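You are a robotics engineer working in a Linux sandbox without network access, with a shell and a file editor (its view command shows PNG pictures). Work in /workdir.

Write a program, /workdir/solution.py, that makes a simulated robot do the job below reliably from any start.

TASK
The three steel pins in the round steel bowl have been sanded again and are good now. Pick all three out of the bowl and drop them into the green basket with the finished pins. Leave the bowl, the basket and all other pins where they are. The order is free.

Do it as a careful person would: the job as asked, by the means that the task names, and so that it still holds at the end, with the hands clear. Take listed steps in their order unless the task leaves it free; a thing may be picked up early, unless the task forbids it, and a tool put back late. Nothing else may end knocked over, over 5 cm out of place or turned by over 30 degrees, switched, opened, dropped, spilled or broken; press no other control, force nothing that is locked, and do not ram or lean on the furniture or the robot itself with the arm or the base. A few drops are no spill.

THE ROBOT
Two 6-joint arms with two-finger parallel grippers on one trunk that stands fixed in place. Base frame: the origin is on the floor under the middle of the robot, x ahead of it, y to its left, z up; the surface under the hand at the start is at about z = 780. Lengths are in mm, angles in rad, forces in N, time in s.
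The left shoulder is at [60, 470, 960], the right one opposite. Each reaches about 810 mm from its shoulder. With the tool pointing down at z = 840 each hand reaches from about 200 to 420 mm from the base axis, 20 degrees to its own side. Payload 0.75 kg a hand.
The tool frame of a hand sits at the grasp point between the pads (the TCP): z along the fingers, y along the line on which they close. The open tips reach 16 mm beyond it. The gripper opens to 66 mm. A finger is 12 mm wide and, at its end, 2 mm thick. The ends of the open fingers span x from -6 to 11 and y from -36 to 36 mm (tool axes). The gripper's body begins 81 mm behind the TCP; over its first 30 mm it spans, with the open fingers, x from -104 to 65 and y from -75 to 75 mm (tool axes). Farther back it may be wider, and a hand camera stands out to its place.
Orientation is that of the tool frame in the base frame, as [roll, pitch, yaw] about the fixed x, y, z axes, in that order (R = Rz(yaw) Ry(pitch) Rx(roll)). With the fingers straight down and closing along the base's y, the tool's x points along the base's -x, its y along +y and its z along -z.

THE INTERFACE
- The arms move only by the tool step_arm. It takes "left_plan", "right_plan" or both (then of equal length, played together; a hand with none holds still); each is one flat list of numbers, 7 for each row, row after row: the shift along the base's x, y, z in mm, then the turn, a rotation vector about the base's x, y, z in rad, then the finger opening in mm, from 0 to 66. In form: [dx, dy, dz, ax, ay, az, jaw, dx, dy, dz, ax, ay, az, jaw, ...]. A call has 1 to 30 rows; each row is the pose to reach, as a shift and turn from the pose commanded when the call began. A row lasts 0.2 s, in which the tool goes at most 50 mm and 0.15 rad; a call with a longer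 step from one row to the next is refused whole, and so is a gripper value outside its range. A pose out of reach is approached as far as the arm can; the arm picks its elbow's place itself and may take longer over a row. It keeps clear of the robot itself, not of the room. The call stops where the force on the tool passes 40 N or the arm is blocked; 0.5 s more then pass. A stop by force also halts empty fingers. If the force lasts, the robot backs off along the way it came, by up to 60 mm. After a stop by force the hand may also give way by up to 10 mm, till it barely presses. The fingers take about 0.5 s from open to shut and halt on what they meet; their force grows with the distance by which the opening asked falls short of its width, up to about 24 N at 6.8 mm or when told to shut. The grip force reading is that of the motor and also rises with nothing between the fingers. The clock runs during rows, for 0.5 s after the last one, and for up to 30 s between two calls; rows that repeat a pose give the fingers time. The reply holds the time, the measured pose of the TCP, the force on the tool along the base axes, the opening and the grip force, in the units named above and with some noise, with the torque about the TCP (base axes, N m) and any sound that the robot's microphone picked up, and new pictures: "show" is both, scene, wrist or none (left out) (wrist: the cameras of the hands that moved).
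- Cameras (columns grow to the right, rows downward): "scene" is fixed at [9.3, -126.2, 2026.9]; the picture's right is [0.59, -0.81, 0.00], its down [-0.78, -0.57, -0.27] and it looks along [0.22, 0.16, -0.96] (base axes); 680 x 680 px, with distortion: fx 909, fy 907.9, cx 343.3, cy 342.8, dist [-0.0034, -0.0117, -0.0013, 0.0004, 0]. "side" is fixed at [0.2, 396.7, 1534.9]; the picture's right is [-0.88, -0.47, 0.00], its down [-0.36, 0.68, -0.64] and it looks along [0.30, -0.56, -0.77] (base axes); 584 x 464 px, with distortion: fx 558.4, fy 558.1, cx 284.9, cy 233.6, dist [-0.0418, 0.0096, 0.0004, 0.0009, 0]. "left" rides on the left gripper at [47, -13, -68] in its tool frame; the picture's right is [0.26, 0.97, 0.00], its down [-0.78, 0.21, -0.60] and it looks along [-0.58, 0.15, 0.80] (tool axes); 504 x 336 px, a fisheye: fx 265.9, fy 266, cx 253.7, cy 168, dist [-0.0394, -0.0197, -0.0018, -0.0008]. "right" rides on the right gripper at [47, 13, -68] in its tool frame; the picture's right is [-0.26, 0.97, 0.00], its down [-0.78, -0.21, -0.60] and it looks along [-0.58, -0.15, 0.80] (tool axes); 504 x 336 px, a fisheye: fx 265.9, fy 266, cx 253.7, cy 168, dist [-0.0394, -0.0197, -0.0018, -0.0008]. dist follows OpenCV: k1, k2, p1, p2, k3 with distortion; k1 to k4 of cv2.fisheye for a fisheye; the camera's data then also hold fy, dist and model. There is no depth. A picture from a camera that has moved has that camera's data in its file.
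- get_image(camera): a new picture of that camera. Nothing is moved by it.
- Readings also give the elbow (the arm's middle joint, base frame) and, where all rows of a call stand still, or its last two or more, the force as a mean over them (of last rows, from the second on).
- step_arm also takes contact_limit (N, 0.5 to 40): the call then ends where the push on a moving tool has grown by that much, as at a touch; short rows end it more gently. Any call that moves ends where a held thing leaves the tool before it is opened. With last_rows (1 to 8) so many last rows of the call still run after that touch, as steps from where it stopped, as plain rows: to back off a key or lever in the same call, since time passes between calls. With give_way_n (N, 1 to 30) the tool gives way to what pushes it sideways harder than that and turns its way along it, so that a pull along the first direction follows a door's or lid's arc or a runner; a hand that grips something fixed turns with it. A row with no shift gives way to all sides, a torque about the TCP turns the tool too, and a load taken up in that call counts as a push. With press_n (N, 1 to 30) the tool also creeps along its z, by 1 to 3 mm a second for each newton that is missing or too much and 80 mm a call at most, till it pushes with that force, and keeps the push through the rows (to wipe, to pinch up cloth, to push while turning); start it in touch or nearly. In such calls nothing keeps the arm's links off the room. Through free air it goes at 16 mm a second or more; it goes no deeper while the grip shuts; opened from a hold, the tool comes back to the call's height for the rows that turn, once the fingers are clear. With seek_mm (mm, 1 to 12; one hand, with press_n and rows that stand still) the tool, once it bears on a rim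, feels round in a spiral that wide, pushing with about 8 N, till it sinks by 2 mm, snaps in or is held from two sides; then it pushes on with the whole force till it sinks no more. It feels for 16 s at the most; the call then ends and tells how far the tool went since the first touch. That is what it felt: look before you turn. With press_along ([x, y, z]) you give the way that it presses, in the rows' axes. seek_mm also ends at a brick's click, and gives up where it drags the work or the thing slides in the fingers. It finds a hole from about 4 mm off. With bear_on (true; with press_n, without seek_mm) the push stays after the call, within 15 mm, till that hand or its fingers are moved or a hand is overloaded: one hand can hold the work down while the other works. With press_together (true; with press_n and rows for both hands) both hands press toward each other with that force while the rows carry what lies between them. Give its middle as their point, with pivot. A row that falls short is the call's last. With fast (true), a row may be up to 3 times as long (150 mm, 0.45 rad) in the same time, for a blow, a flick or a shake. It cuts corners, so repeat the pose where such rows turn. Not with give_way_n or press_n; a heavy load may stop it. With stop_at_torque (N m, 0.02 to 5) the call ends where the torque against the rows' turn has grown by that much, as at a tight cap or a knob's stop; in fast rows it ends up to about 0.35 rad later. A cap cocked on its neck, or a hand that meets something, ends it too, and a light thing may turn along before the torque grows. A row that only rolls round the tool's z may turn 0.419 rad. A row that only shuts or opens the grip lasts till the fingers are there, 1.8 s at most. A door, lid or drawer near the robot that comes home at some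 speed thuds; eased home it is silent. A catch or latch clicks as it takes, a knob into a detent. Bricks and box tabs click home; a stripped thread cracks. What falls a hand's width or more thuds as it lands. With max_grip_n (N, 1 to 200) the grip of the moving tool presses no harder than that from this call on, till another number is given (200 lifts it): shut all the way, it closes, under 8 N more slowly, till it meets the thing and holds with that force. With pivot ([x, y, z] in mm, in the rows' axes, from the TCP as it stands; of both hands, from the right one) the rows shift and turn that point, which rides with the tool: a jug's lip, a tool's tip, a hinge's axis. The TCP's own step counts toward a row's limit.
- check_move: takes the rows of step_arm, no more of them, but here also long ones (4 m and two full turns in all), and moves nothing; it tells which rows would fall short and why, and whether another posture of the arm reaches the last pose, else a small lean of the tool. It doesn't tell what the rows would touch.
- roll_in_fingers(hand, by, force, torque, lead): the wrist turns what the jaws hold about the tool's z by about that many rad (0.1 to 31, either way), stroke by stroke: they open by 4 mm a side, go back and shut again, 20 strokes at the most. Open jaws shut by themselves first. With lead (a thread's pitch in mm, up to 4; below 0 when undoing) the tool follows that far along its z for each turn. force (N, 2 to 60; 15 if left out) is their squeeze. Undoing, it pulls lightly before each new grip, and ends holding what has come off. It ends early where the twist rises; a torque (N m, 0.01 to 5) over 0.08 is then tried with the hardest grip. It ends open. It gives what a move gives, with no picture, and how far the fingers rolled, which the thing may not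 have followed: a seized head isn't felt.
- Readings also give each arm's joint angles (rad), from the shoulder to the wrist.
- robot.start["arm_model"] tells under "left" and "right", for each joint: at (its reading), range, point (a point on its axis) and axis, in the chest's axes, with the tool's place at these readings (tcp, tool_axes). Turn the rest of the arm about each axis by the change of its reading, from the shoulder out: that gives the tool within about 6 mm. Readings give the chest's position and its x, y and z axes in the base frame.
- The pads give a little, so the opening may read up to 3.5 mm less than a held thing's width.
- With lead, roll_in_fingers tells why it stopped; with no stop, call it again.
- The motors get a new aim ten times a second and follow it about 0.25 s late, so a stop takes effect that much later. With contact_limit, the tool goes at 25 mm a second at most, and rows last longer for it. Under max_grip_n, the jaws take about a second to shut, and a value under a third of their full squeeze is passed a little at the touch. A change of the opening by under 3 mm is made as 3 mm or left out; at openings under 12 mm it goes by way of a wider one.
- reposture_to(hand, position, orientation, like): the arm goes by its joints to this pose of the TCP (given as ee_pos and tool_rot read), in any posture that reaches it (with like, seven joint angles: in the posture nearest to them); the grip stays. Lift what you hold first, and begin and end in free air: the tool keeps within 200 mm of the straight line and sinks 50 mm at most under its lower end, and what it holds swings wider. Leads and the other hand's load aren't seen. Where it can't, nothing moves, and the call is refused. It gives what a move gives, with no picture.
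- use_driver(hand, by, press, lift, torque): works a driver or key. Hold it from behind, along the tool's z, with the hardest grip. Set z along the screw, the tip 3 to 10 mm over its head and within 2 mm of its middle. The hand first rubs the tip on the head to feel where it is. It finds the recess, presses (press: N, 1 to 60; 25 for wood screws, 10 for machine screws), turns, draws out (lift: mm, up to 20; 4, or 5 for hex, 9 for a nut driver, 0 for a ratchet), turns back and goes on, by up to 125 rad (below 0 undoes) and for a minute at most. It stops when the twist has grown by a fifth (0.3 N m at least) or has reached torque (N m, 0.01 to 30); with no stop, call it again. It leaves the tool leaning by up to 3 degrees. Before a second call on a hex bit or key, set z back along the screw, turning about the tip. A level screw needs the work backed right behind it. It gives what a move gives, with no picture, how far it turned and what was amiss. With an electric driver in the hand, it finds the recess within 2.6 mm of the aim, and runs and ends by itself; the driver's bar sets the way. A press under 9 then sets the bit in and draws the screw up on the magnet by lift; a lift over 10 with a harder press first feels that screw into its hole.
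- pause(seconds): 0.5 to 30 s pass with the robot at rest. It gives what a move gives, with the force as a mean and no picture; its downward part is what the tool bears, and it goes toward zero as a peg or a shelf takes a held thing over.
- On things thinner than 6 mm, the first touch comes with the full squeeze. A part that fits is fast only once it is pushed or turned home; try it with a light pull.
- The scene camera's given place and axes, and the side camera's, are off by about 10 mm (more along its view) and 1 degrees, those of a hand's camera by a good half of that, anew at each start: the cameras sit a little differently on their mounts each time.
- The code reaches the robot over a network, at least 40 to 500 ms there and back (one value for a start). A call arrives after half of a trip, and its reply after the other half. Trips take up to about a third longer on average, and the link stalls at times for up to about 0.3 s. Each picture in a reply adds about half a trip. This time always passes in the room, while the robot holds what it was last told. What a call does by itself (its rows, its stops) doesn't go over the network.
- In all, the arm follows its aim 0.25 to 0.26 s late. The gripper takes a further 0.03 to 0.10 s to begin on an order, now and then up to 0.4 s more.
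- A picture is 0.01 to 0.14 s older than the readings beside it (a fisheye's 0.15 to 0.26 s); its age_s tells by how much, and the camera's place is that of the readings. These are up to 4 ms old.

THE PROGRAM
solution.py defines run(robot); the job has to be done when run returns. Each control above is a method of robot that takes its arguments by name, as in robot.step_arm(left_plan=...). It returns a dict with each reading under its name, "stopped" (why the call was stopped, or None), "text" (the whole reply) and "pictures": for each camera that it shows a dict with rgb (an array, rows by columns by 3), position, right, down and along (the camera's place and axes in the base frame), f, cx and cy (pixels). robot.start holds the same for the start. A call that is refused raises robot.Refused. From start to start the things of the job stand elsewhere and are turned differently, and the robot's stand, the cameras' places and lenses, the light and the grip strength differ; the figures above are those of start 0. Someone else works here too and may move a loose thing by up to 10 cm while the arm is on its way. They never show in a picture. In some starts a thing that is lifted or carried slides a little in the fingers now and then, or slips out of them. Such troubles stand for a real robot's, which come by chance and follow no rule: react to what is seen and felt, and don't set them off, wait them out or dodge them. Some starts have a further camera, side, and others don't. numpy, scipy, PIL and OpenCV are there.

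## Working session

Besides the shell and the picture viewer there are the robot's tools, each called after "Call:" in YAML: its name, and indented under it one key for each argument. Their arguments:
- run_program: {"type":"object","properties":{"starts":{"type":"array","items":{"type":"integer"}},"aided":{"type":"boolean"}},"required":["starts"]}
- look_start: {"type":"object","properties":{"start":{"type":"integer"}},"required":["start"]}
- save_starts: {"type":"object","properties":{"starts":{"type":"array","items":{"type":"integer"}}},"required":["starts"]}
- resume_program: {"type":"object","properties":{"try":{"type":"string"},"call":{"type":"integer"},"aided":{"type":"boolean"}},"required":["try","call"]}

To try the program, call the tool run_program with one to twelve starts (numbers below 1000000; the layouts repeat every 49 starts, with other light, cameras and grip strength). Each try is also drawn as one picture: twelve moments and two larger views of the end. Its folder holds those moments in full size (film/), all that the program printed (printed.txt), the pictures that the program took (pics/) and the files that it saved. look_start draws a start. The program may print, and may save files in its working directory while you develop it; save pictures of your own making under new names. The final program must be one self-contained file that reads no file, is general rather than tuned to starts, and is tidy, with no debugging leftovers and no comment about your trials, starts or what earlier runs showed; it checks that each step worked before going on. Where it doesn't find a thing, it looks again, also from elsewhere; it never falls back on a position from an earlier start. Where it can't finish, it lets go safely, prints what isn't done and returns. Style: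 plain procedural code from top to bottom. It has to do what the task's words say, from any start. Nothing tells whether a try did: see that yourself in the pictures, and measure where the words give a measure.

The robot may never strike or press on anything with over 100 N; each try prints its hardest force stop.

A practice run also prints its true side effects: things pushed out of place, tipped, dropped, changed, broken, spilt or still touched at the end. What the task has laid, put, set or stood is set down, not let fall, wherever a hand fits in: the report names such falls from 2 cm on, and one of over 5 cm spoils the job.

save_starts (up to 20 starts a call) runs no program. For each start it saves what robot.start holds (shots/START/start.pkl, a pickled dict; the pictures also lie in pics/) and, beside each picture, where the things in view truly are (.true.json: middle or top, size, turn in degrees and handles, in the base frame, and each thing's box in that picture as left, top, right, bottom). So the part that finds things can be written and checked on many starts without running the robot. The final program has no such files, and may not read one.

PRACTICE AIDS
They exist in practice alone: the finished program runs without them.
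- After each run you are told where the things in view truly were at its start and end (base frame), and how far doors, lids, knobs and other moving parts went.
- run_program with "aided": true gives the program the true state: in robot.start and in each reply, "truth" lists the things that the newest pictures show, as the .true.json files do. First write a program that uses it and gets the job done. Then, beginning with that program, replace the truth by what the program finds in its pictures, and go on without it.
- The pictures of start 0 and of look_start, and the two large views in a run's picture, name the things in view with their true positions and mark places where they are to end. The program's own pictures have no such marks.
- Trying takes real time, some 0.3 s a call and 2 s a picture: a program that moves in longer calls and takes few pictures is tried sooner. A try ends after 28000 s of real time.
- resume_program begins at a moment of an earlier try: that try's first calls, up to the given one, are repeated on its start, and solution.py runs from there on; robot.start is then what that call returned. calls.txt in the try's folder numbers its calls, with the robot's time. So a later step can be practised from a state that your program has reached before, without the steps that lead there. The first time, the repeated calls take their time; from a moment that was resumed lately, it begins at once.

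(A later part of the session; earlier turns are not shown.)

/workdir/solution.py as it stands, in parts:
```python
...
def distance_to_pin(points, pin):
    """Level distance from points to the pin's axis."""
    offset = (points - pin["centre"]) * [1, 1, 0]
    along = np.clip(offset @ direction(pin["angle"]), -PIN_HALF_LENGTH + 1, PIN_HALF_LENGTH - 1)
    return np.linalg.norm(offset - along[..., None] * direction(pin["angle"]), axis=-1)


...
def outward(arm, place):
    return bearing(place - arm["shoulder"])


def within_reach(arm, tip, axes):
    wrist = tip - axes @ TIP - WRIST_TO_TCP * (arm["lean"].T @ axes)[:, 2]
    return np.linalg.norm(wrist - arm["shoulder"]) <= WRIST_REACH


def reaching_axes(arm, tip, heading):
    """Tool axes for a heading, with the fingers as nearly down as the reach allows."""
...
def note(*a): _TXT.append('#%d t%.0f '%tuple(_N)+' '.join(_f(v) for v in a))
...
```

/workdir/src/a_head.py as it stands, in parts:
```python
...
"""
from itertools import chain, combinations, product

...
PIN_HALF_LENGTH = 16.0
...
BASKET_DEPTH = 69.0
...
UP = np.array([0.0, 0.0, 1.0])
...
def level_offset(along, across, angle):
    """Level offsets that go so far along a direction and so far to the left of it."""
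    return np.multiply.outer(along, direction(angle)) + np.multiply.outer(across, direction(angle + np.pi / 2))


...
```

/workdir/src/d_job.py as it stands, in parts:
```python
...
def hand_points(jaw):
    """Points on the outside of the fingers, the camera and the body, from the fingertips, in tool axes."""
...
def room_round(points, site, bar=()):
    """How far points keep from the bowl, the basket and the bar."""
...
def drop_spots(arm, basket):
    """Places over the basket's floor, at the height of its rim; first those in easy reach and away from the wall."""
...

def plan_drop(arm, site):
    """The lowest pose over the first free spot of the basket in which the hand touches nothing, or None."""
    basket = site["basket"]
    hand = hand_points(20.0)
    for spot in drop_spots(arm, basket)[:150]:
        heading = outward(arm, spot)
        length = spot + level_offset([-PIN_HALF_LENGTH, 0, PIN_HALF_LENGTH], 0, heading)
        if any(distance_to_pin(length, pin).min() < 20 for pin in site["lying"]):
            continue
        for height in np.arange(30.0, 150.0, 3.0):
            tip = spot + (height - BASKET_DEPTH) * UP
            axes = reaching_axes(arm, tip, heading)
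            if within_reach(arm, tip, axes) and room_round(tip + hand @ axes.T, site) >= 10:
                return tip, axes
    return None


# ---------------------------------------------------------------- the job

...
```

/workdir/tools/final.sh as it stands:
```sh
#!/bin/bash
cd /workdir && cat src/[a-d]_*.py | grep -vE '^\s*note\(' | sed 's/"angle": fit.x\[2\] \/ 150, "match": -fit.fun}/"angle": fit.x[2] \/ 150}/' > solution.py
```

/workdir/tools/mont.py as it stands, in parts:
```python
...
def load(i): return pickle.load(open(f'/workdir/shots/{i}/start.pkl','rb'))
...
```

```bash
cd /workdir && cat > tools/spots.py <<'EOF'
import pickle,sys,numpy as np
L=pickle.load(open('/workdir/runs/020_start174/log.pkl','rb'))
class R: start=L[0][3]
B=[(371,129,87),(375,80,88),(402,127,94),(462,121,90),(484,116,87),(435,205,177),(378,262,1),(358,193,15),(527,161,91),(512,209,90),(508,218,-85),(552,164,-90),(583,148,-84),(524,248,88)]
for b in B:
    line=str(b)
    for f in sys.argv[1:]:
        G={}; exec(open('/workdir/'+f).read(),G); arm=G['new_arm'](R,'right')
        a=np.radians(b[2]+90); basket={'centre':np.array([b[0],b[1],852.]),'angle':a}
        fin=[{'centre':basket['centre']+G['level_offset'](u,v,a)*s,'angle':0.} for u,v in ((20,33),(5,-23),(-8,24),(-16,-46)) for s in (1,)]
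        site={'bowl':np.array([310,-105,835.5]),'basket':basket,'lying':list(fin)}; line+=' | n%d'%len(G['drop_spots'](arm,basket))
        for k in range(3):
            r=G['plan_drop'](arm,site)
            if r is None: line+=' NONE'; break
            tip,axes=r; site['lying'].append({'centre':tip,'angle':G['outward'](arm,tip)}); o=tip-basket['centre']
            line+=' (%d,%d) h%d t%d f%d'%(abs(o@G['direction'](a)),abs(o@G['direction'](a+np.pi/2)),tip[2]-783,np.degrees(np.arccos(-axes[2,2])),min(G['flat_distance'](tip,p['centre']) for p in fin))
    print(line,flush=True)
EOF
python3 tools/spots.py final_v1.py final_v2.py; grep -n "BASKET_\|EASY_REACH\|PIN_HALF" src/a_head.py; grep -n "def distance_to_pin" -A10 src/*.py; grep -n "def basket_inset" -A10 src/*.py; grep -n "def seek_basket_pins" -A25 src/*.py
```

```text
(371, 129, 87) | n1081 (115,55) h54 t4 f97 (94,55) h48 t7 f78 (75,55) h51 t8 f59 | n1081 (95,35) h30 t10 f75 (70,35) h30 t13 f50 NONE
(375, 80, 88) | n1081 (115,54) h48 t0 f97 (95,54) h42 t0 f78 (75,54) h42 t0 f59 | n1081 (94,34) h30 t0 f75 (70,34) h30 t1 f50 NONE
(402, 127, 94) | n1081 (115,55) h54 t4 f97 (94,55) h54 t8 f78 (75,55) h57 t9 f59 | n1081 (95,35) h30 t10 f75 (69,35) h36 t15 f50 (100,0) h45 t18 f86
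(462, 121, 90) | n1081 (115,55) h57 t12 f97 (95,55) h57 t15 f78 (75,55) h63 t16 f59 | n1081 (95,35) h39 t17 f75 (70,35) h45 t21 f50 (100,0) h48 t27 f86
(484, 116, 87) | n1081 (115,55) h57 t15 f97 (94,55) h63 t16 f78 (75,55) h66 t20 f59 | n1081 (95,35) h39 t20 f75 (70,35) h48 t24 f50 (100,0) h51 t29 f86
(435, 205, 177) | n1081 (115,55) h66 t21 f114 (114,34) h60 t23 f110 (114,14) h66 t27 f106 | n1081 (100,34) h54 t27 f95 (100,10) h57 t31 f90 (100,15) h60 t34 f81
(378, 262, 1) | n1081 (114,54) h69 t29 f111 (114,34) h69 t31 f107 (114,14) h69 t34 f107 | n1081 (100,34) h60 t34 f92 (110,14) h66 t34 f102 (95,54) h69 t34 f92
(358, 193, 15) | n1081 (115,55) h63 t10 f111 (115,29) h57 t15 f107 (90,55) h63 t15 f87 | n1081 (100,35) h42 t16 f92 (100,4) h45 t21 f93 (75,39) h51 t20 f68
(527, 161, 91) | n1081 (114,54) h69 t29 f97 (95,54) h69 t32 f78 (74,54) h75 t37 f59 | n1081 (104,39) h63 t34 f85 (90,54) h69 t34 f73 (64,54) h75 t39 f50
(512, 209, 90) | n1081 (115,55) h72 t40 f97 (95,55) h78 t43 f78 (75,55) h78 t46 f59 | n1081 (115,55) h72 t40 f97 (90,55) h78 t45 f73 (65,55) h78 t49 f50
(508, 218, -85) | n1081 (115,55) h75 t41 f99 (95,55) h78 t43 f79 (75,55) h78 t48 f59 | n1081 (115,55) h75 t41 f99 (90,55) h78 t45 f74 (65,55) h81 t50 f49
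(552, 164, -90) | n1081 (115,55) h69 t34 f99 (95,55) h75 t39 f79 (75,55) h78 t42 f59 | n1081 (115,55) h69 t34 f99 (90,55) h75 t39 f74 (65,55) h78 t44 f49
(583, 148, -84) | n1081 (114,55) h75 t34 f99 (90,55) h75 t39 f74 (114,30) h72 t39 f100 | n1081 (114,55) h75 t34 f99 (85,55) h75 t41 f69 (115,20) h75 t42 f102
(524, 248, 88) | n1081 (115,54) h87 t56 f97 (95,54) h87 t61 f78 (75,54) h87 t65 f59 | n1081 (115,54) h87 t56 f97 (89,54) h87 t61 f73 (65,54) h87 t69 f50
19:PIN_HALF_LENGTH = 16.0
26:BASKET_HALF = np.array([177.0, 114.0])
27:BASKET_CORNER = 60.0
28:BASKET_HEIGHT = 72.0
29:BASKET_DEPTH = 69.0
32:BASKET_WALL = ([-69.0, -18.0, -12.0], [45.0, 25.0, 22.0], [24.0, 10.0, 0.0])
36:BASKET_SEARCH = (np.array([450.0, 120.0, TABLE_Z + BASKET_HEIGHT]), 300.0)
43:EASY_REACH = 700.0                  # of the fingertips, with the hand leaning no more than halfway
46:CLEAR_Z = TABLE_Z + BASKET_HEIGHT + 42.0    # fingertips at this height pass over bowl and basket
src/b_see.py:209:def distance_to_pin(points, pin):
src/b_see.py-210-    """Level distance from points to the pin's axis."""
src/b_see.py-211-    offset = (points - pin["centre"]) * [1, 1, 0]
src/b_see.py-212-    along = np.clip(offset @ direction(pin["angle"]), -PIN_HALF_LENGTH + 1, PIN_HALF_LENGTH - 1)
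src/b_see.py-213-    return np.linalg.norm(offset - along[..., None] * direction(pin["angle"]), axis=-1)
src/b_see.py-214-
src/b_see.py-215-
src/b_see.py-216-def trace_pins(likeness, places, allowed):
src/b_see.py-217-    """The pin shapes in a top view whose middles lie where that is allowed, clearest first."""
src/b_see.py-218-    step = places[0, 1, 0] - places[0, 0, 0]
src/b_see.py-219-    likeness = likeness.astype(np.float32)
src/b_see.py:67:def basket_inset(x, y):
src/b_see.py-68-    """How far points, given along and across the basket, lie inside the outer edge of its rim."""
src/b_see.py-69-    x, y = np.abs(x) - BASKET_HALF[0] + BASKET_CORNER, np.abs(y) - BASKET_HALF[1] + BASKET_CORNER
src/b_see.py-70-    return BASKET_CORNER - np.hypot(np.maximum(x, 0), np.maximum(y, 0)) - np.minimum(np.maximum(x, y), 0)
src/b_see.py-71-
src/b_see.py-72-
src/b_see.py-73-def inset_of(points, basket):
src/b_see.py-74-    offset = points - basket["centre"]
src/b_see.py-75-    return basket_inset(offset @ direction(basket["angle"]), offset @ direction(basket["angle"] + np.pi / 2))
src/b_see.py-76-
src/b_see.py-77-
src/d_job.py:123:def seek_basket_pins(arm, views, basket, expected):
src/d_job.py-124-    """The pins in the basket; while the views show fewer than expected, the hand's camera looks into it."""
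src/d_job.py-125-    end = drop_spots(arm, basket)[0]
src/d_job.py-126-    pins = []
src/d_job.py-127-    for view in chain(views, hand_views(arm, end, 15, 75, (-1.5, 0.0))):
src/d_job.py-128-        pins = max(pins, pins_in_basket(view, basket), key=len)
src/d_job.py-129-        if len(pins) >= expected:
src/d_job.py-130-            break
src/d_job.py-131-    return pins
src/d_job.py-132-
src/d_job.py-133-
src/d_job.py-134-def seek_bowl_pins(arm, site):
src/d_job.py-135-    """The pins in the bowl, whose place is measured anew; None where the bowl itself isn't found."""
src/d_job.py-136-    empty_views = 0
src/d_job.py-137-    for _ in range(5):
src/d_job.py-138-        shot = look_at(arm, site["bowl"], 22, 0, 48, -0.9 * empty_views)
src/d_job.py-139-        bowl = bowl_in_shot(arm, shot, site["bowl"])
src/d_job.py-140-        if bowl is None or flat_distance(bowl, site["bowl"]) > 25:
src/d_job.py-141-            site["bowl"] = seek_bowl(arm, site["bowl"] if bowl is None else bowl)
src/d_job.py-142-            if site["bowl"] is None:
src/d_job.py-143-                return None
src/d_job.py-144-        else:
src/d_job.py-145-            site["pushed"] += (bowl - site["bowl"]) * FLAT
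src/d_job.py-146-            site["bowl"] = bowl
src/d_job.py-147-            pins = find_pins(hand_view(arm, shot), bowl - (BOWL_DEPTH - PIN_AXIS_HEIGHT) * UP, 42)
src/d_job.py-148-            empty_views += not pins
```

```bash
cd /workdir && python3 - <<'EOF'
import re
p='src/d_job.py'; s=open(p).read()
old=s[s.index('def plan_drop(arm, site):'):s.index('# ---------------------------------------------------------------- the job')]
new='''def is_free(arm, spot, pins):
    """Whether a pin that is let go over this spot lands clear of those that lie in the basket."""
    length = spot + level_offset([-PIN_HALF_LENGTH, 0, PIN_HALF_LENGTH], 0, outward(arm, spot))
    return all(distance_to_pin(length, pin).min() >= 20 for pin in pins)


def plan_drop(arm, site):
    """The lowest pose over the first free spot of the basket in which the hand touches nothing, or None."""
    hand = hand_points(20.0)
    free = (spot for spot in drop_spots(arm, site["basket"]) if is_free(arm, spot, site["lying"]))
    for spot in islice(free, 150):
        for height in np.arange(30.0, 150.0, 3.0):
            tip = spot + (height - BASKET_DEPTH) * UP
            axes = reaching_axes(arm, tip, outward(arm, spot))
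            if within_reach(arm, tip, axes) and room_round(tip + hand @ axes.T, site) >= 10:
                return tip, axes
    return None


'''
open(p,'w').write(s.replace(old,new))
p='src/a_head.py'; s=open(p).read()
print([l for l in s.splitlines() if 'itertools' in l])
open(p,'w').write(s.replace('from itertools import chain, product','from itertools import chain, islice, product'))
EOF
grep -n itertools src/a_head.py; tools/final.sh; cp solution.py final_v3.py; python3 tools/spots.py final_v3.py; ls shots | head -60 | tr '\n' ' '; ls shots/0 shots/0/pics; python3 -c "
import json,glob
f=sorted(glob.glob('/workdir/shots/0/pics/*scene*.true.json'))[0]; print(open(f).read()[:2500])"
```

```text
['from itertools import chain, combinations, product']
8:from itertools import chain, combinations, product
0 1 10 11 12 13 14 15 16 17 18 19 2 3 4 5 6 7 8 9 shots/0:
pics
start.pkl

shots/0/pics:
000_left.json
000_left.png
000_left.true.json
000_right.json
000_right.png
000_right.true.json
000_scene.json
000_scene.png
000_scene.true.json
000_side.json
000_side.png
000_side.true.json
{"time_s": 0.0, "things": [{"name": "rejected pin", "centre": [296.0, -102.0, 788.0], "size": [32.0, 11.0, 11.0], "yaw": -82.0, "tilt": 4, "foot_top_z": [782.0, 795.0], "box": [435, 416, 458, 431]}, {"name": "green basket", "centre": [371.0, 129.0, 817.0], "size": [229.0, 355.0, 74.0], "yaw": 87.0, "tilt": 0, "foot_top_z": [780.0, 854.0], "box": [219, 164, 470, 407]}, {"name": "rejected pin", "centre": [310.0, -107.0, 788.0], "size": [32.0, 11.0, 11.0], "yaw": 95.0, "tilt": 4, "foot_top_z": [782.0, 795.0], "box": [445, 412, 468, 428]}, {"name": "rejected pin", "centre": [324.0, -105.0, 788.0], "size": [32.0, 11.0, 11.0], "yaw": -96.0, "tilt": 4, "foot_top_z": [782.0, 795.0], "box": [449, 400, 469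, 419]}, {"name": "finished pin", "centre": [351.0, 96.0, 787.0], "size": [32.0, 11.0, 11.0], "yaw": 91.0, "tilt": 4, "foot_top_z": [781.0, 794.0], "box": [347, 308, 367, 323]}, {"name": "finished pin", "centre": [366.0, 152.0, 787.0], "size": [32.0, 11.0, 11.0], "yaw": 34.0, "tilt": 4, "foot_top_z": [781.0, 794.0], "box": [327, 275, 334, 296]}, {"name": "finished pin", "centre": [379.0, 105.0, 787.0], "size": [32.0, 11.0, 11.0], "yaw": 167.0, "tilt": 4, "foot_top_z": [781.0, 794.0], "box": [354, 287, 373, 304]}, {"name": "finished pin", "centre": [387.0, 175.0, 787.0], "size": [32.0, 11.0, 11.0], "yaw": -169.0, "tilt": 4, "foot_top_z": [781.0, 794.0], "box": [321, 254, 335, 275]}, {"name": "rough pin", "centre": [389.0, -259.0, 795.0], "size": [32.0, 11.0, 11.0], "yaw": -165.0, "tilt": 95, "foot_top_z": [785.0, 804.0], "box": [573, 435, 580, 448]}, {"name": "rough pin", "centre": [393.0, -268.0, 796.0], "size": [32.0, 11.0, 11.0], "yaw": -170.0, "tilt": 23, "foot_top_z": [787.0, 805.0], "box": [580, 440, 588, 450]}, {"name": "rough pin", "centre": [415.0, -245.0, 800.0], "size": [32.0, 11.0, 11.0], "yaw": -138.0, "tilt": 30, "foot_top_z": [788.0, 811.0], "box": [576, 404, 587, 425]}, {"name": "rough pin", "centre": [357.0, -257.0, 788.0], "size": [32.0, 11.0, 11.0], "yaw": -153.0, "tilt": 23, "foot_top_z": [776.0, 799.0], "box": [561, 443, 571, 467]}, {"name": "rough pin", "centre": [403.0, -234.0, 793.0], "size": [32.0, 11.0, 11.0], "yaw": 30.0, "tilt": 39, "foot_top_z": [784.0, 801.0], "box": [564, 407, 572, 431]}, {"name": "rough pin", "centre": [409.0, -258.0, 793.0], "size": [32.0, 11.0, 11.0], "yaw": -72.0, "tilt": 18, "foot_top_z": [783.0, 803.0], "box": [574, 417, 582, 425]}, {"name": "rough pin", "centre": [422.0, -258.0, 797.0], "size": [32.0, 11.0, 11.0Traceback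 (most recent call last):
  File "/workdir/tools/spots.py", line 13, in <module>
    r=G['plan_drop'](arm,site)
  File "<string>", line 855, in plan_drop
NameError: name 'islice' is not defined. Did you mean: 'slice'?
```

```bash
cd /workdir && sed -i 's/from itertools import chain, combinations, product/from itertools import chain, combinations, islice, product/' src/a_head.py && tools/final.sh && cp solution.py final_v3.py && python3 tools/spots.py final_v3.py
cat > tools/spots2.py <<'EOF'
import pickle,sys,json,glob,time,numpy as np
L=pickle.load(open('/workdir/runs/020_start174/log.pkl','rb'))
class R: start=L[0][3]
G={}; exec(open('/workdir/'+sys.argv[1]).read(),G); arm=G['new_arm'](R,'right')
rng=np.random.default_rng(0)
B=[(371,129,87),(375,80,88),(402,127,94),(462,121,90),(484,116,87),(435,205,177),(378,262,1),(358,193,15),(527,161,91),(512,209,90),(508,218,-85),(552,164,-90),(583,148,-84)]
for s in range(20):
    T=json.load(open(f'/workdir/shots/{s}/pics/000_scene.true.json'))['things']
    b=[t for t in T if t['name']=='green basket'][0]; B.append((b['centre'][0],b['centre'][1],b['yaw']))
    a=np.radians(b['yaw']+90)
    print(s,[(int((np.array(t['centre'])-b['centre'])@G['direction'](a)),int((np.array(t['centre'])-b['centre'])@G['direction'](a+np.pi/2))) for t in T if t['name']=='finished pin'])
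for b in B:
    none=0; H=[]; TT=[]; t0=time.time()
    for n in range(8):
        a=np.radians(b[2]+90); basket={'centre':np.array([b[0],b[1],852.]),'angle':a}
        fin=[{'centre':basket['centre']+G['level_offset'](rng.uniform(-80,80),rng.uniform(-45,45),a),'angle':rng.uniform(0,3.14)} for _ in range(4)]
        site={'bowl':np.array([310,-105,835.5]),'basket':basket,'lying':list(fin)}
        for k in range(3):
            r=G['plan_drop'](arm,site)
            if r is None: none+=1; break
            tip,axes=r; site['lying'].append({'centre':tip+np.r_[rng.normal(0,8,2),0],'angle':G['outward'](arm,tip)+rng.normal(0,.5)})
            H.append(tip[2]-783); TT.append(np.degrees(np.arccos(-axes[2,2])))
    print(b,'none',none,'h %d..%d'%(min(H),max(H)),'tilt %d..%d'%(min(TT),max(TT)),'%.2f s each'%((time.time()-t0)/24),flush=True)
EOF
python3 tools/spots2.py final_v3.py
```

```text
(371, 129, 87) | n1081 (95,35) h30 t10 f75 (70,35) h30 t13 f50 (114,30) h51 t12 f95
(375, 80, 88) | n1081 (94,34) h30 t0 f75 (70,34) h30 t1 f50 (115,29) h48 t0 f95
(402, 127, 94) | n1081 (95,35) h30 t10 f75 (69,35) h36 t15 f50 (100,0) h45 t18 f86
(462, 121, 90) | n1081 (95,35) h39 t17 f75 (70,35) h45 t21 f50 (100,0) h48 t27 f86
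(484, 116, 87) | n1081 (95,35) h39 t20 f75 (70,35) h48 t24 f50 (100,0) h51 t29 f86
(435, 205, 177) | n1081 (100,34) h54 t27 f95 (100,10) h57 t31 f90 (100,15) h60 t34 f81
(378, 262, 1) | n1081 (100,34) h60 t34 f92 (110,14) h66 t34 f102 (95,54) h69 t34 f92
(358, 193, 15) | n1081 (100,35) h42 t16 f92 (100,4) h45 t21 f93 (75,39) h51 t20 f68
(527, 161, 91) | n1081 (104,39) h63 t34 f85 (90,54) h69 t34 f73 (64,54) h75 t39 f50
(512, 209, 90) | n1081 (115,55) h72 t40 f97 (90,55) h78 t45 f73 (65,55) h78 t49 f50
(508, 218, -85) | n1081 (115,55) h75 t41 f99 (90,55) h78 t45 f74 (65,55) h81 t50 f49
(552, 164, -90) | n1081 (115,55) h69 t34 f99 (90,55) h75 t39 f74 (65,55) h78 t44 f49
(583, 148, -84) | n1081 (114,55) h75 t34 f99 (85,55) h75 t41 f69 (115,20) h75 t42 f102
(524, 248, 88) | n1081 (115,54) h87 t56 f97 (89,54) h87 t61 f73 (65,54) h87 t69 f50
0 [(18, 34), (6, -22), (-9, 23), (-13, -46)]
1 []
2 []
3 []
4 [(-13, -47), (-9, 24), (6, -22), (17, 34)]
5 [(17, 34)]
6 [(17, 33)]
7 [(-14, -46), (6, -22), (-9, 23)]
8 [(18, 34), (-9, 24), (6, -22), (-13, -46)]
9 []
10 [(17, 34), (6, -22), (-9, 24), (-13, -47)]
11 []
12 []
13 [(17, 34), (5, -22), (-9, 24), (-13, -46)]
14 []
15 []
16 []
17 [(-9, 23), (18, 34), (6, -22), (-13, -46)]
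18 []
19 [(18, 33), (5, -22)]
(371, 129, 87) none 0 h 30..48 tilt 7..23 0.00 s each
(375, 80, 88) none 0 h 30..48 tilt 0..8 0.00 s each
(402, 127, 94) none 0 h 30..57 tilt 6..21 0.01 s each
(462, 121, 90) none 0 h 39..60 tilt 13..31 0.01 s each
(484, 116, 87) none 0 h 39..57 tilt 17..34 0.01 s each
(435, 205, 177) none 0 h 54..69 tilt 27..34 0.01 s each
(378, 262, 1) none 0 h 60..75 tilt 31..42 0.01 s each
(358, 193, 15) none 0 h 42..60 tilt 13..29 0.01 s each
(527, 161, 91) none 0 h 63..78 tilt 29..43 0.01 s each
(512, 209, 90) none 0 h 72..87 tilt 40..55 0.02 s each
(508, 218, -85) none 0 h 75..96 tilt 41..59 0.02 s each
(552, 164, -90) none 0 h 66..84 tilt 34..53 0.01 s each
(583, 148, -84) none 0 h 72..78 tilt 34..48 0.01 s each
(371.0, 129.0, 87.0) none 0 h 30..48 tilt 6..23 0.00 s each
(479.0, 239.0, 4.0) none 0 h 72..84 tilt 37..53 0.02 s each
(552.0, 164.0, -90.0) none 0 h 69..78 tilt 34..50 0.01 s each
(508.0, 218.0, -85.0) none 0 h 72..90 tilt 41..55 0.02 s each
(420.0, 71.0, -94.0) none 0 h 30..42 tilt 0..13 0.00 s each
(462.0, 121.0, 90.0) none 0 h 39..51 tilt 15..29 0.01 s each
(481.0, 90.0, 77.0) none 0 h 33..57 tilt 15..30 0.01 s each
(408.0, 231.0, -98.0) none 0 h 72..90 tilt 37..56 0.01 s each
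(393.0, 179.0, 92.0) none 0 h 48..63 tilt 23..34 0.01 s each
(527.0, 161.0, 91.0) none 0 h 63..75 tilt 31..46 0.01 s each
(537.0, 125.0, 86.0) none 0 h 54..78 tilt 29..43 0.01 s each
(504.0, 172.0, -97.0) none 0 h 66..78 tilt 34..48 0.01 s each
(495.0, 142.0, 86.0) none 0 h 51..72 tilt 23..39 0.01 s each
(480.0, 74.0, 93.0) none 0 h 30..57 tilt 4..21 0.01 s each
(497.0, 191.0, 79.0) none 0 h 72..87 tilt 39..55 0.01 s each
(407.0, 213.0, 3.0) none 0 h 54..72 tilt 25..41 0.01 s each
(547.0, 135.0, -92.0) none 0 h 60..78 tilt 32..45 0.01 s each
(407.0, 165.0, -3.0) none 0 h 36..45 tilt 13..23 0.01 s each
(358.0, 193.0, 15.0) none 0 h 39..60 tilt 16..31 0.01 s each
(472.0, 169.0, 85.0) none 0 h 54..72 tilt 31..39 0.01 s each
```

```bash
cd /workdir && grep -c "note(" solution.py; grep -nE "open\(|pickle|imwrite|truth|devwrap" solution.py; wc -l solution.py; awk 'length>120' solution.py | wc -l; python3 -m pyflakes solution.py 2>&1 | head; cmp solution.py final_v3.py && echo same
```

```text
0
1010 solution.py
0
python3.13: No module named pyflakes
same
```

Call:
run_program:
  starts: [294,298,307,311,301]

```text
start 294: the program ran to its end; ended at 146 s after 93 calls; force stops 0; side effects: none; picture: runs/023_start294/film.png
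truly, at the start (base frame, mm): rejected pin middle [296.0, -102.0, 788.0], turned -82.0 degrees; green basket middle [371.0, 129.0, 817.0], turned 87.0 degrees; rejected pin middle [310.0, -107.0, 788.0], turned 95.0 degrees; rejected pin middle [324.0, -105.0, 788.0], turned -96.0 degrees; steel bowl middle [310.0, -105.0, 809.0], turned -90.0 degrees; finished pin middle [351.0, 96.0, 787.0], turned 91.0 degrees; finished pin middle [379.0, 105.0, 787.0], turned 167.0 degrees; finished pin middle [366.0, 152.0, 787.0], turned 34.0 degrees; rough pin middle [366.0, -175.0, 784.0], turned -156.0 degrees; finished pin middle [387.0, 175.0, 787.0], turned -169.0 degrees; rough pin middle [352.0, -241.0, 784.0], turned 62.0 degrees; rough pin middle [403.0, -234.0, 793.0], turned 30.0 degrees; rough pin middle [357.0, -257.0, 788.0], turned -153.0 degrees; rough pin middle [415.0, -245.0, 800.0], turned -138.0 degrees; rough pin middle [389.0, -259.0, 795.0], turned -165.0 degrees; rough pin middle [402.0, -212.0, 784.0], turned 36.0 degrees
truly, at the end (base frame, mm): rejected pin middle [277.0, 98.0, 787.0], turned -114.0 degrees; green basket middle [371.0, 129.0, 817.0], turned 87.0 degrees; rejected pin middle [302.0, 97.0, 787.0], turned 64.0 degrees; rejected pin middle [321.0, 84.0, 787.0], turned -118.0 degrees; on-off key middle [289.0, 469.0, 817.0], slid to -0.0 (shut 0.0, open 2.0); tare key middle [282.0, 505.0, 817.0], slid to -0.0 (shut 0.0, open 2.0); sanding sponge middle [305.0, -372.0, 793.0]; parts scale middle [342.0, 537.0, 802.0], turned -80.0 degrees; rough pin middle [390.0, -381.0, 784.0], turned 125.0 degrees; rough pin middle [371.0, -343.0, 784.0], turned 83.0 degrees; rough pin middle [388.0, -365.0, 784.0], turned -47.0 degrees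; rough pin middle [393.0, -353.0, 784.0], turned 128.0 degrees; rough pin middle [429.0, -435.0, 784.0], turned 35.0 degrees; rough pin middle [418.0, -379.0, 784.0], turned 59.0 degrees; rough pin middle [415.0, -368.0, 784.0], turned 47.0 degrees; rough pin middle [412.0, -344.0, 784.0], turned 80.0 degrees
truly, parts that move: on-off key slides from 0 (shut) to 2 (open) mm: -0 at the start, -0 to -0 on the way, -0 at the end; tare key slides from 0 (shut) to 2 (open) mm: -0 at the start, -0 to -0 on the way, -0 at the end
Done: all three pins are in the basket.

start 298: the program ran to its end; ended at 151 s after 90 calls; force stops 0; side effects: none; picture: runs/023_start298/film.png
truly, at the start (base frame, mm): rejected pin middle [296.0, -152.0, 788.0], turned -82.0 degrees; green basket middle [420.0, 71.0, 817.0], turned -94.0 degrees; rejected pin middle [310.0, -157.0, 788.0], turned 95.0 degrees; rejected pin middle [324.0, -155.0, 788.0], turned -96.0 degrees; finished pin middle [403.0, 25.0, 787.0], turned 10.0 degrees; finished pin middle [425.0, 48.0, 787.0], turned -147.0 degrees; finished pin middle [412.0, 96.0, 787.0], turned -14.0 degrees; steel bowl middle [310.0, -155.0, 809.0], turned -90.0 degrees; finished pin middle [440.0, 104.0, 787.0], turned -90.0 degrees; rough pin middle [415.0, -296.0, 800.0], turned -138.0 degrees; rough pin middle [389.0, -309.0, 795.0], turned -165.0 degrees; rough pin middle [392.0, -318.0, 796.0], turned -170.0 degrees; rough pin middle [403.0, -284.0, 793.0], turned 30.0 degrees; rough pin middle [357.0, -307.0, 788.0], turned -153.0 degrees; rough pin middle [352.0, -291.0, 784.0], turned 62.0 degrees; open pin bag middle [558.0, -169.0, 881.0]
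truly, at the end (base frame, mm): rejected pin middle [320.0, 36.0, 787.0], turned -119.0 degrees; green basket middle [420.0, 71.0, 817.0], turned -94.0 degrees; rejected pin middle [317.0, 69.0, 787.0], turned 63.0 degrees; rejected pin middle [345.0, 31.0, 787.0], turned -122.0 degrees; tare key middle [282.0, 455.0, 817.0], slid to -0.0 (shut 0.0, open 2.0); on-off key middle [289.0, 419.0, 817.0], slid to -0.0 (shut 0.0, open 2.0); sanding sponge middle [305.0, -422.0, 793.0]; parts scale middle [342.0, 487.0, 802.0], turned -80.0 degrees; rough pin middle [371.0, -393.0, 784.0], turned 83.0 degrees; rough pin middle [388.0, -415.0, 784.0], turned -47.0 degrees; rough pin middle [390.0, -431.0, 784.0], turned 125.0 degrees; rough pin middle [393.0, -403.0, 784.0], turned 128.0 degrees; rough pin middle [398.0, -379.0, 784.0], turned -161.0 degrees; rough pin middle [389.0, -360.0, 784.0], turned -79.0 degrees; rough pin middle [415.0, -418.0, 784.0], turned 47.0 degrees; rough pin middle [377.0, -339.0, 784.0], turned 9.0 degrees
truly, parts that move: tare key slides from 0 (shut) to 2 (open) mm: -0 at the start, -0 to -0 on the way, -0 at the end; on-off key slides from 0 (shut) to 2 (open) mm: -0 at the start, -0 to -0 on the way, -0 at the end
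Done: all three pins are in the basket.

start 307: the program ran to its end; ended at 151 s after 93 calls; force stops 0; side effects: none; picture: runs/023_start307/film.png
truly, at the start (base frame, mm): rejected pin middle [296.0, -152.0, 788.0], turned -82.0 degrees; green basket middle [480.0, 74.0, 817.0], turned 93.0 degrees; rejected pin middle [310.0, -157.0, 788.0], turned 95.0 degrees; rejected pin middle [324.0, -155.0, 788.0], turned -96.0 degrees; rough pin middle [393.0, -318.0, 796.0], turned -170.0 degrees; rough pin middle [415.0, -295.0, 800.0], turned -138.0 degrees; rough pin middle [422.0, -308.0, 797.0], turned -93.0 degrees; rough pin middle [389.0, -309.0, 795.0], turned -165.0 degrees; rough pin middle [428.0, -299.0, 798.0], turned 120.0 degrees; rough pin middle [409.0, -308.0, 793.0], turned -72.0 degrees; rough pin middle [450.0, -283.0, 799.0], turned -2.0 degrees; rough pin middle [414.0, -343.0, 791.0], turned 60.0 degrees; rough pin middle [393.0, -313.0, 789.0], turned 113.0 degrees; rough pin middle [403.0, -284.0, 793.0], turned 30.0 degrees; rough pin middle [412.0, -291.0, 792.0], turned 56.0 degrees; rough pin middle [425.0, -353.0, 791.0], turned -148.0 degrees
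truly, at the end (base frame, mm): rejected pin middle [385.0, 32.0, 787.0], turned -122.0 degrees; green basket middle [480.0, 74.0, 817.0], turned 93.0 degrees; rejected pin middle [384.0, 63.0, 787.0], turned 60.0 degrees; rejected pin middle [414.0, 33.0, 787.0], turned -124.0 degrees; tare key middle [282.0, 455.0, 817.0], slid to -0.0 (shut 0.0, open 2.0); on-off key middle [289.0, 419.0, 817.0], slid to -0.0 (shut 0.0, open 2.0); sanding sponge middle [305.0, -422.0, 793.0]; parts scale middle [342.0, 487.0, 802.0], turned -80.0 degrees; rough pin middle [371.0, -393.0, 784.0], turned 83.0 degrees; rough pin middle [388.0, -415.0, 784.0], turned -47.0 degrees; rough pin middle [390.0, -431.0, 784.0], turned 125.0 degrees; rough pin middle [393.0, -403.0, 784.0], turned 128.0 degrees; rough pin middle [398.0, -379.0, 784.0], turned -161.0 degrees; rough pin middle [389.0, -360.0, 784.0], turned -79.0 degrees; rough pin middle [415.0, -418.0, 784.0], turned 47.0 degrees; rough pin middle [378.0, -339.0, 784.0], turned 9.0 degrees
truly, parts that move: tare key slides from 0 (shut) to 2 (open) mm: -0 at the start, -0 to -0 on the way, -0 at the end; on-off key slides from 0 (shut) to 2 (open) mm: -0 at the start, -0 to -0 on the way, -0 at the end
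Done: all three pins are in the basket.

start 311: the program ran to its end; ended at 146 s after 89 calls; force stops 0; side effects: none; picture: runs/023_start311/film.png
truly, at the start (base frame, mm): rejected pin middle [296.0, -152.0, 788.0], turned -82.0 degrees; green basket middle [407.0, 165.0, 817.0], turned -3.0 degrees; rejected pin middle [310.0, -157.0, 788.0], turned 95.0 degrees; rejected pin middle [324.0, -155.0, 788.0], turned -96.0 degrees; rough pin middle [393.0, -318.0, 796.0], turned -170.0 degrees; rough pin middle [389.0, -309.0, 795.0], turned -165.0 degrees; rough pin middle [415.0, -295.0, 800.0], turned -138.0 degrees; rough pin middle [357.0, -307.0, 788.0], turned -153.0 degrees; rough pin middle [403.0, -284.0, 793.0], turned 30.0 degrees; rough pin middle [422.0, -308.0, 797.0], turned -93.0 degrees; rough pin middle [409.0, -308.0, 793.0], turned -72.0 degrees; rough pin middle [428.0, -299.0, 798.0], turned 120.0 degrees; rough pin middle [393.0, -313.0, 789.0], turned 113.0 degrees; rough pin middle [381.0, -320.0, 787.0], turned 20.0 degrees; rough pin middle [412.0, -291.0, 792.0], turned 56.0 degrees; rough pin middle [352.0, -291.0, 784.0], turned 62.0 degrees
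truly, at the end (base frame, mm): rejected pin middle [369.0, 57.0, 787.0], turned -118.0 degrees; green basket middle [407.0, 165.0, 817.0], turned -3.0 degrees; rejected pin middle [367.0, 84.0, 787.0], turned 64.0 degrees; rejected pin middle [400.0, 56.0, 787.0], turned -120.0 degrees; tare key middle [282.0, 455.0, 817.0], slid to -0.0 (shut 0.0, open 2.0); on-off key middle [289.0, 419.0, 817.0], slid to -0.0 (shut 0.0, open 2.0); sanding sponge middle [305.0, -422.0, 793.0]; parts scale middle [342.0, 487.0, 802.0], turned -80.0 degrees; rough pin middle [371.0, -393.0, 784.0], turned 83.0 degrees; rough pin middle [388.0, -415.0, 784.0], turned -47.0 degrees; rough pin middle [390.0, -431.0, 784.0], turned 125.0 degrees; rough pin middle [393.0, -403.0, 784.0], turned 128.0 degrees; rough pin middle [398.0, -379.0, 784.0], turned -161.0 degrees; rough pin middle [389.0, -360.0, 784.0], turned -79.0 degrees; rough pin middle [415.0, -418.0, 784.0], turned 47.0 degrees; rough pin middle [378.0, -339.0, 784.0], turned 9.0 degrees
truly, parts that move: tare key slides from 0 (shut) to 2 (open) mm: -0 at the start, -0 to -0 on the way, -0 at the end; on-off key slides from 0 (shut) to 2 (open) mm: -0 at the start, -0 to -0 on the way, -0 at the end
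Done: all three pins are in the basket.

start 301: the program ran to its end; ended at 168 s after 92 calls; force stops 0; side effects: none; picture: runs/023_start301/film.png
truly, at the start (base frame, mm): rejected pin middle [346.0, -102.0, 788.0], turned -82.0 degrees; green basket middle [408.0, 231.0, 817.0], turned -98.0 degrees; rejected pin middle [360.0, -107.0, 788.0], turned 95.0 degrees; rejected pin middle [374.0, -105.0, 788.0], turned -96.0 degrees; steel bowl middle [360.0, -105.0, 809.0], turned -90.0 degrees; rough pin middle [416.0, -175.0, 784.0], turned -156.0 degrees; finished pin middle [387.0, 187.0, 787.0], turned 5.0 degrees; rough pin middle [402.0, -241.0, 784.0], turned 62.0 degrees; rough pin middle [407.0, -257.0, 788.0], turned -153.0 degrees; finished pin middle [411.0, 208.0, 787.0], turned -152.0 degrees; rough pin middle [452.0, -212.0, 784.0], turned 36.0 degrees; rough pin middle [453.0, -234.0, 793.0], turned 30.0 degrees; rough pin middle [438.0, -236.0, 784.0], turned -9.0 degrees; rough pin middle [426.0, -254.0, 784.0], turned -32.0 degrees; rough pin middle [439.0, -259.0, 795.0], turned -165.0 degrees; rough pin middle [410.0, -269.0, 784.0], turned -146.0 degrees
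truly, at the end (base frame, mm): rejected pin middle [282.0, 203.0, 787.0], turned -112.0 degrees; green basket middle [408.0, 231.0, 817.0], turned -98.0 degrees; rejected pin middle [312.0, 198.0, 787.0], turned 66.0 degrees; rejected pin middle [297.0, 196.0, 787.0], turned -114.0 degrees; on-off key middle [339.0, 469.0, 817.0], slid to -0.0 (shut 0.0, open 2.0); tare key middle [332.0, 505.0, 817.0], slid to -0.0 (shut 0.0, open 2.0); sanding sponge middle [355.0, -372.0, 793.0]; parts scale middle [392.0, 537.0, 802.0], turned -80.0 degrees; rough pin middle [421.0, -343.0, 784.0], turned 83.0 degrees; rough pin middle [440.0, -381.0, 784.0], turned 125.0 degrees; rough pin middle [438.0, -365.0, 784.0], turned -47.0 degrees; rough pin middle [443.0, -353.0, 784.0], turned 128.0 degrees; rough pin middle [468.0, -379.0, 784.0], turned 59.0 degrees; rough pin middle [465.0, -368.0, 784.0], turned 47.0 degrees; rough pin middle [479.0, -435.0, 784.0], turned 35.0 degrees; rough pin middle [448.0, -329.0, 784.0], turned -161.0 degrees
truly, parts that move: on-off key slides from 0 (shut) to 2 (open) mm: -0 at the start, -0 to -0 on the way, -0 at the end; tare key slides from 0 (shut) to 2 (open) mm: -0 at the start, -0 to -0 on the way, -0 at the end
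Done: all three pins are in the basket.
```

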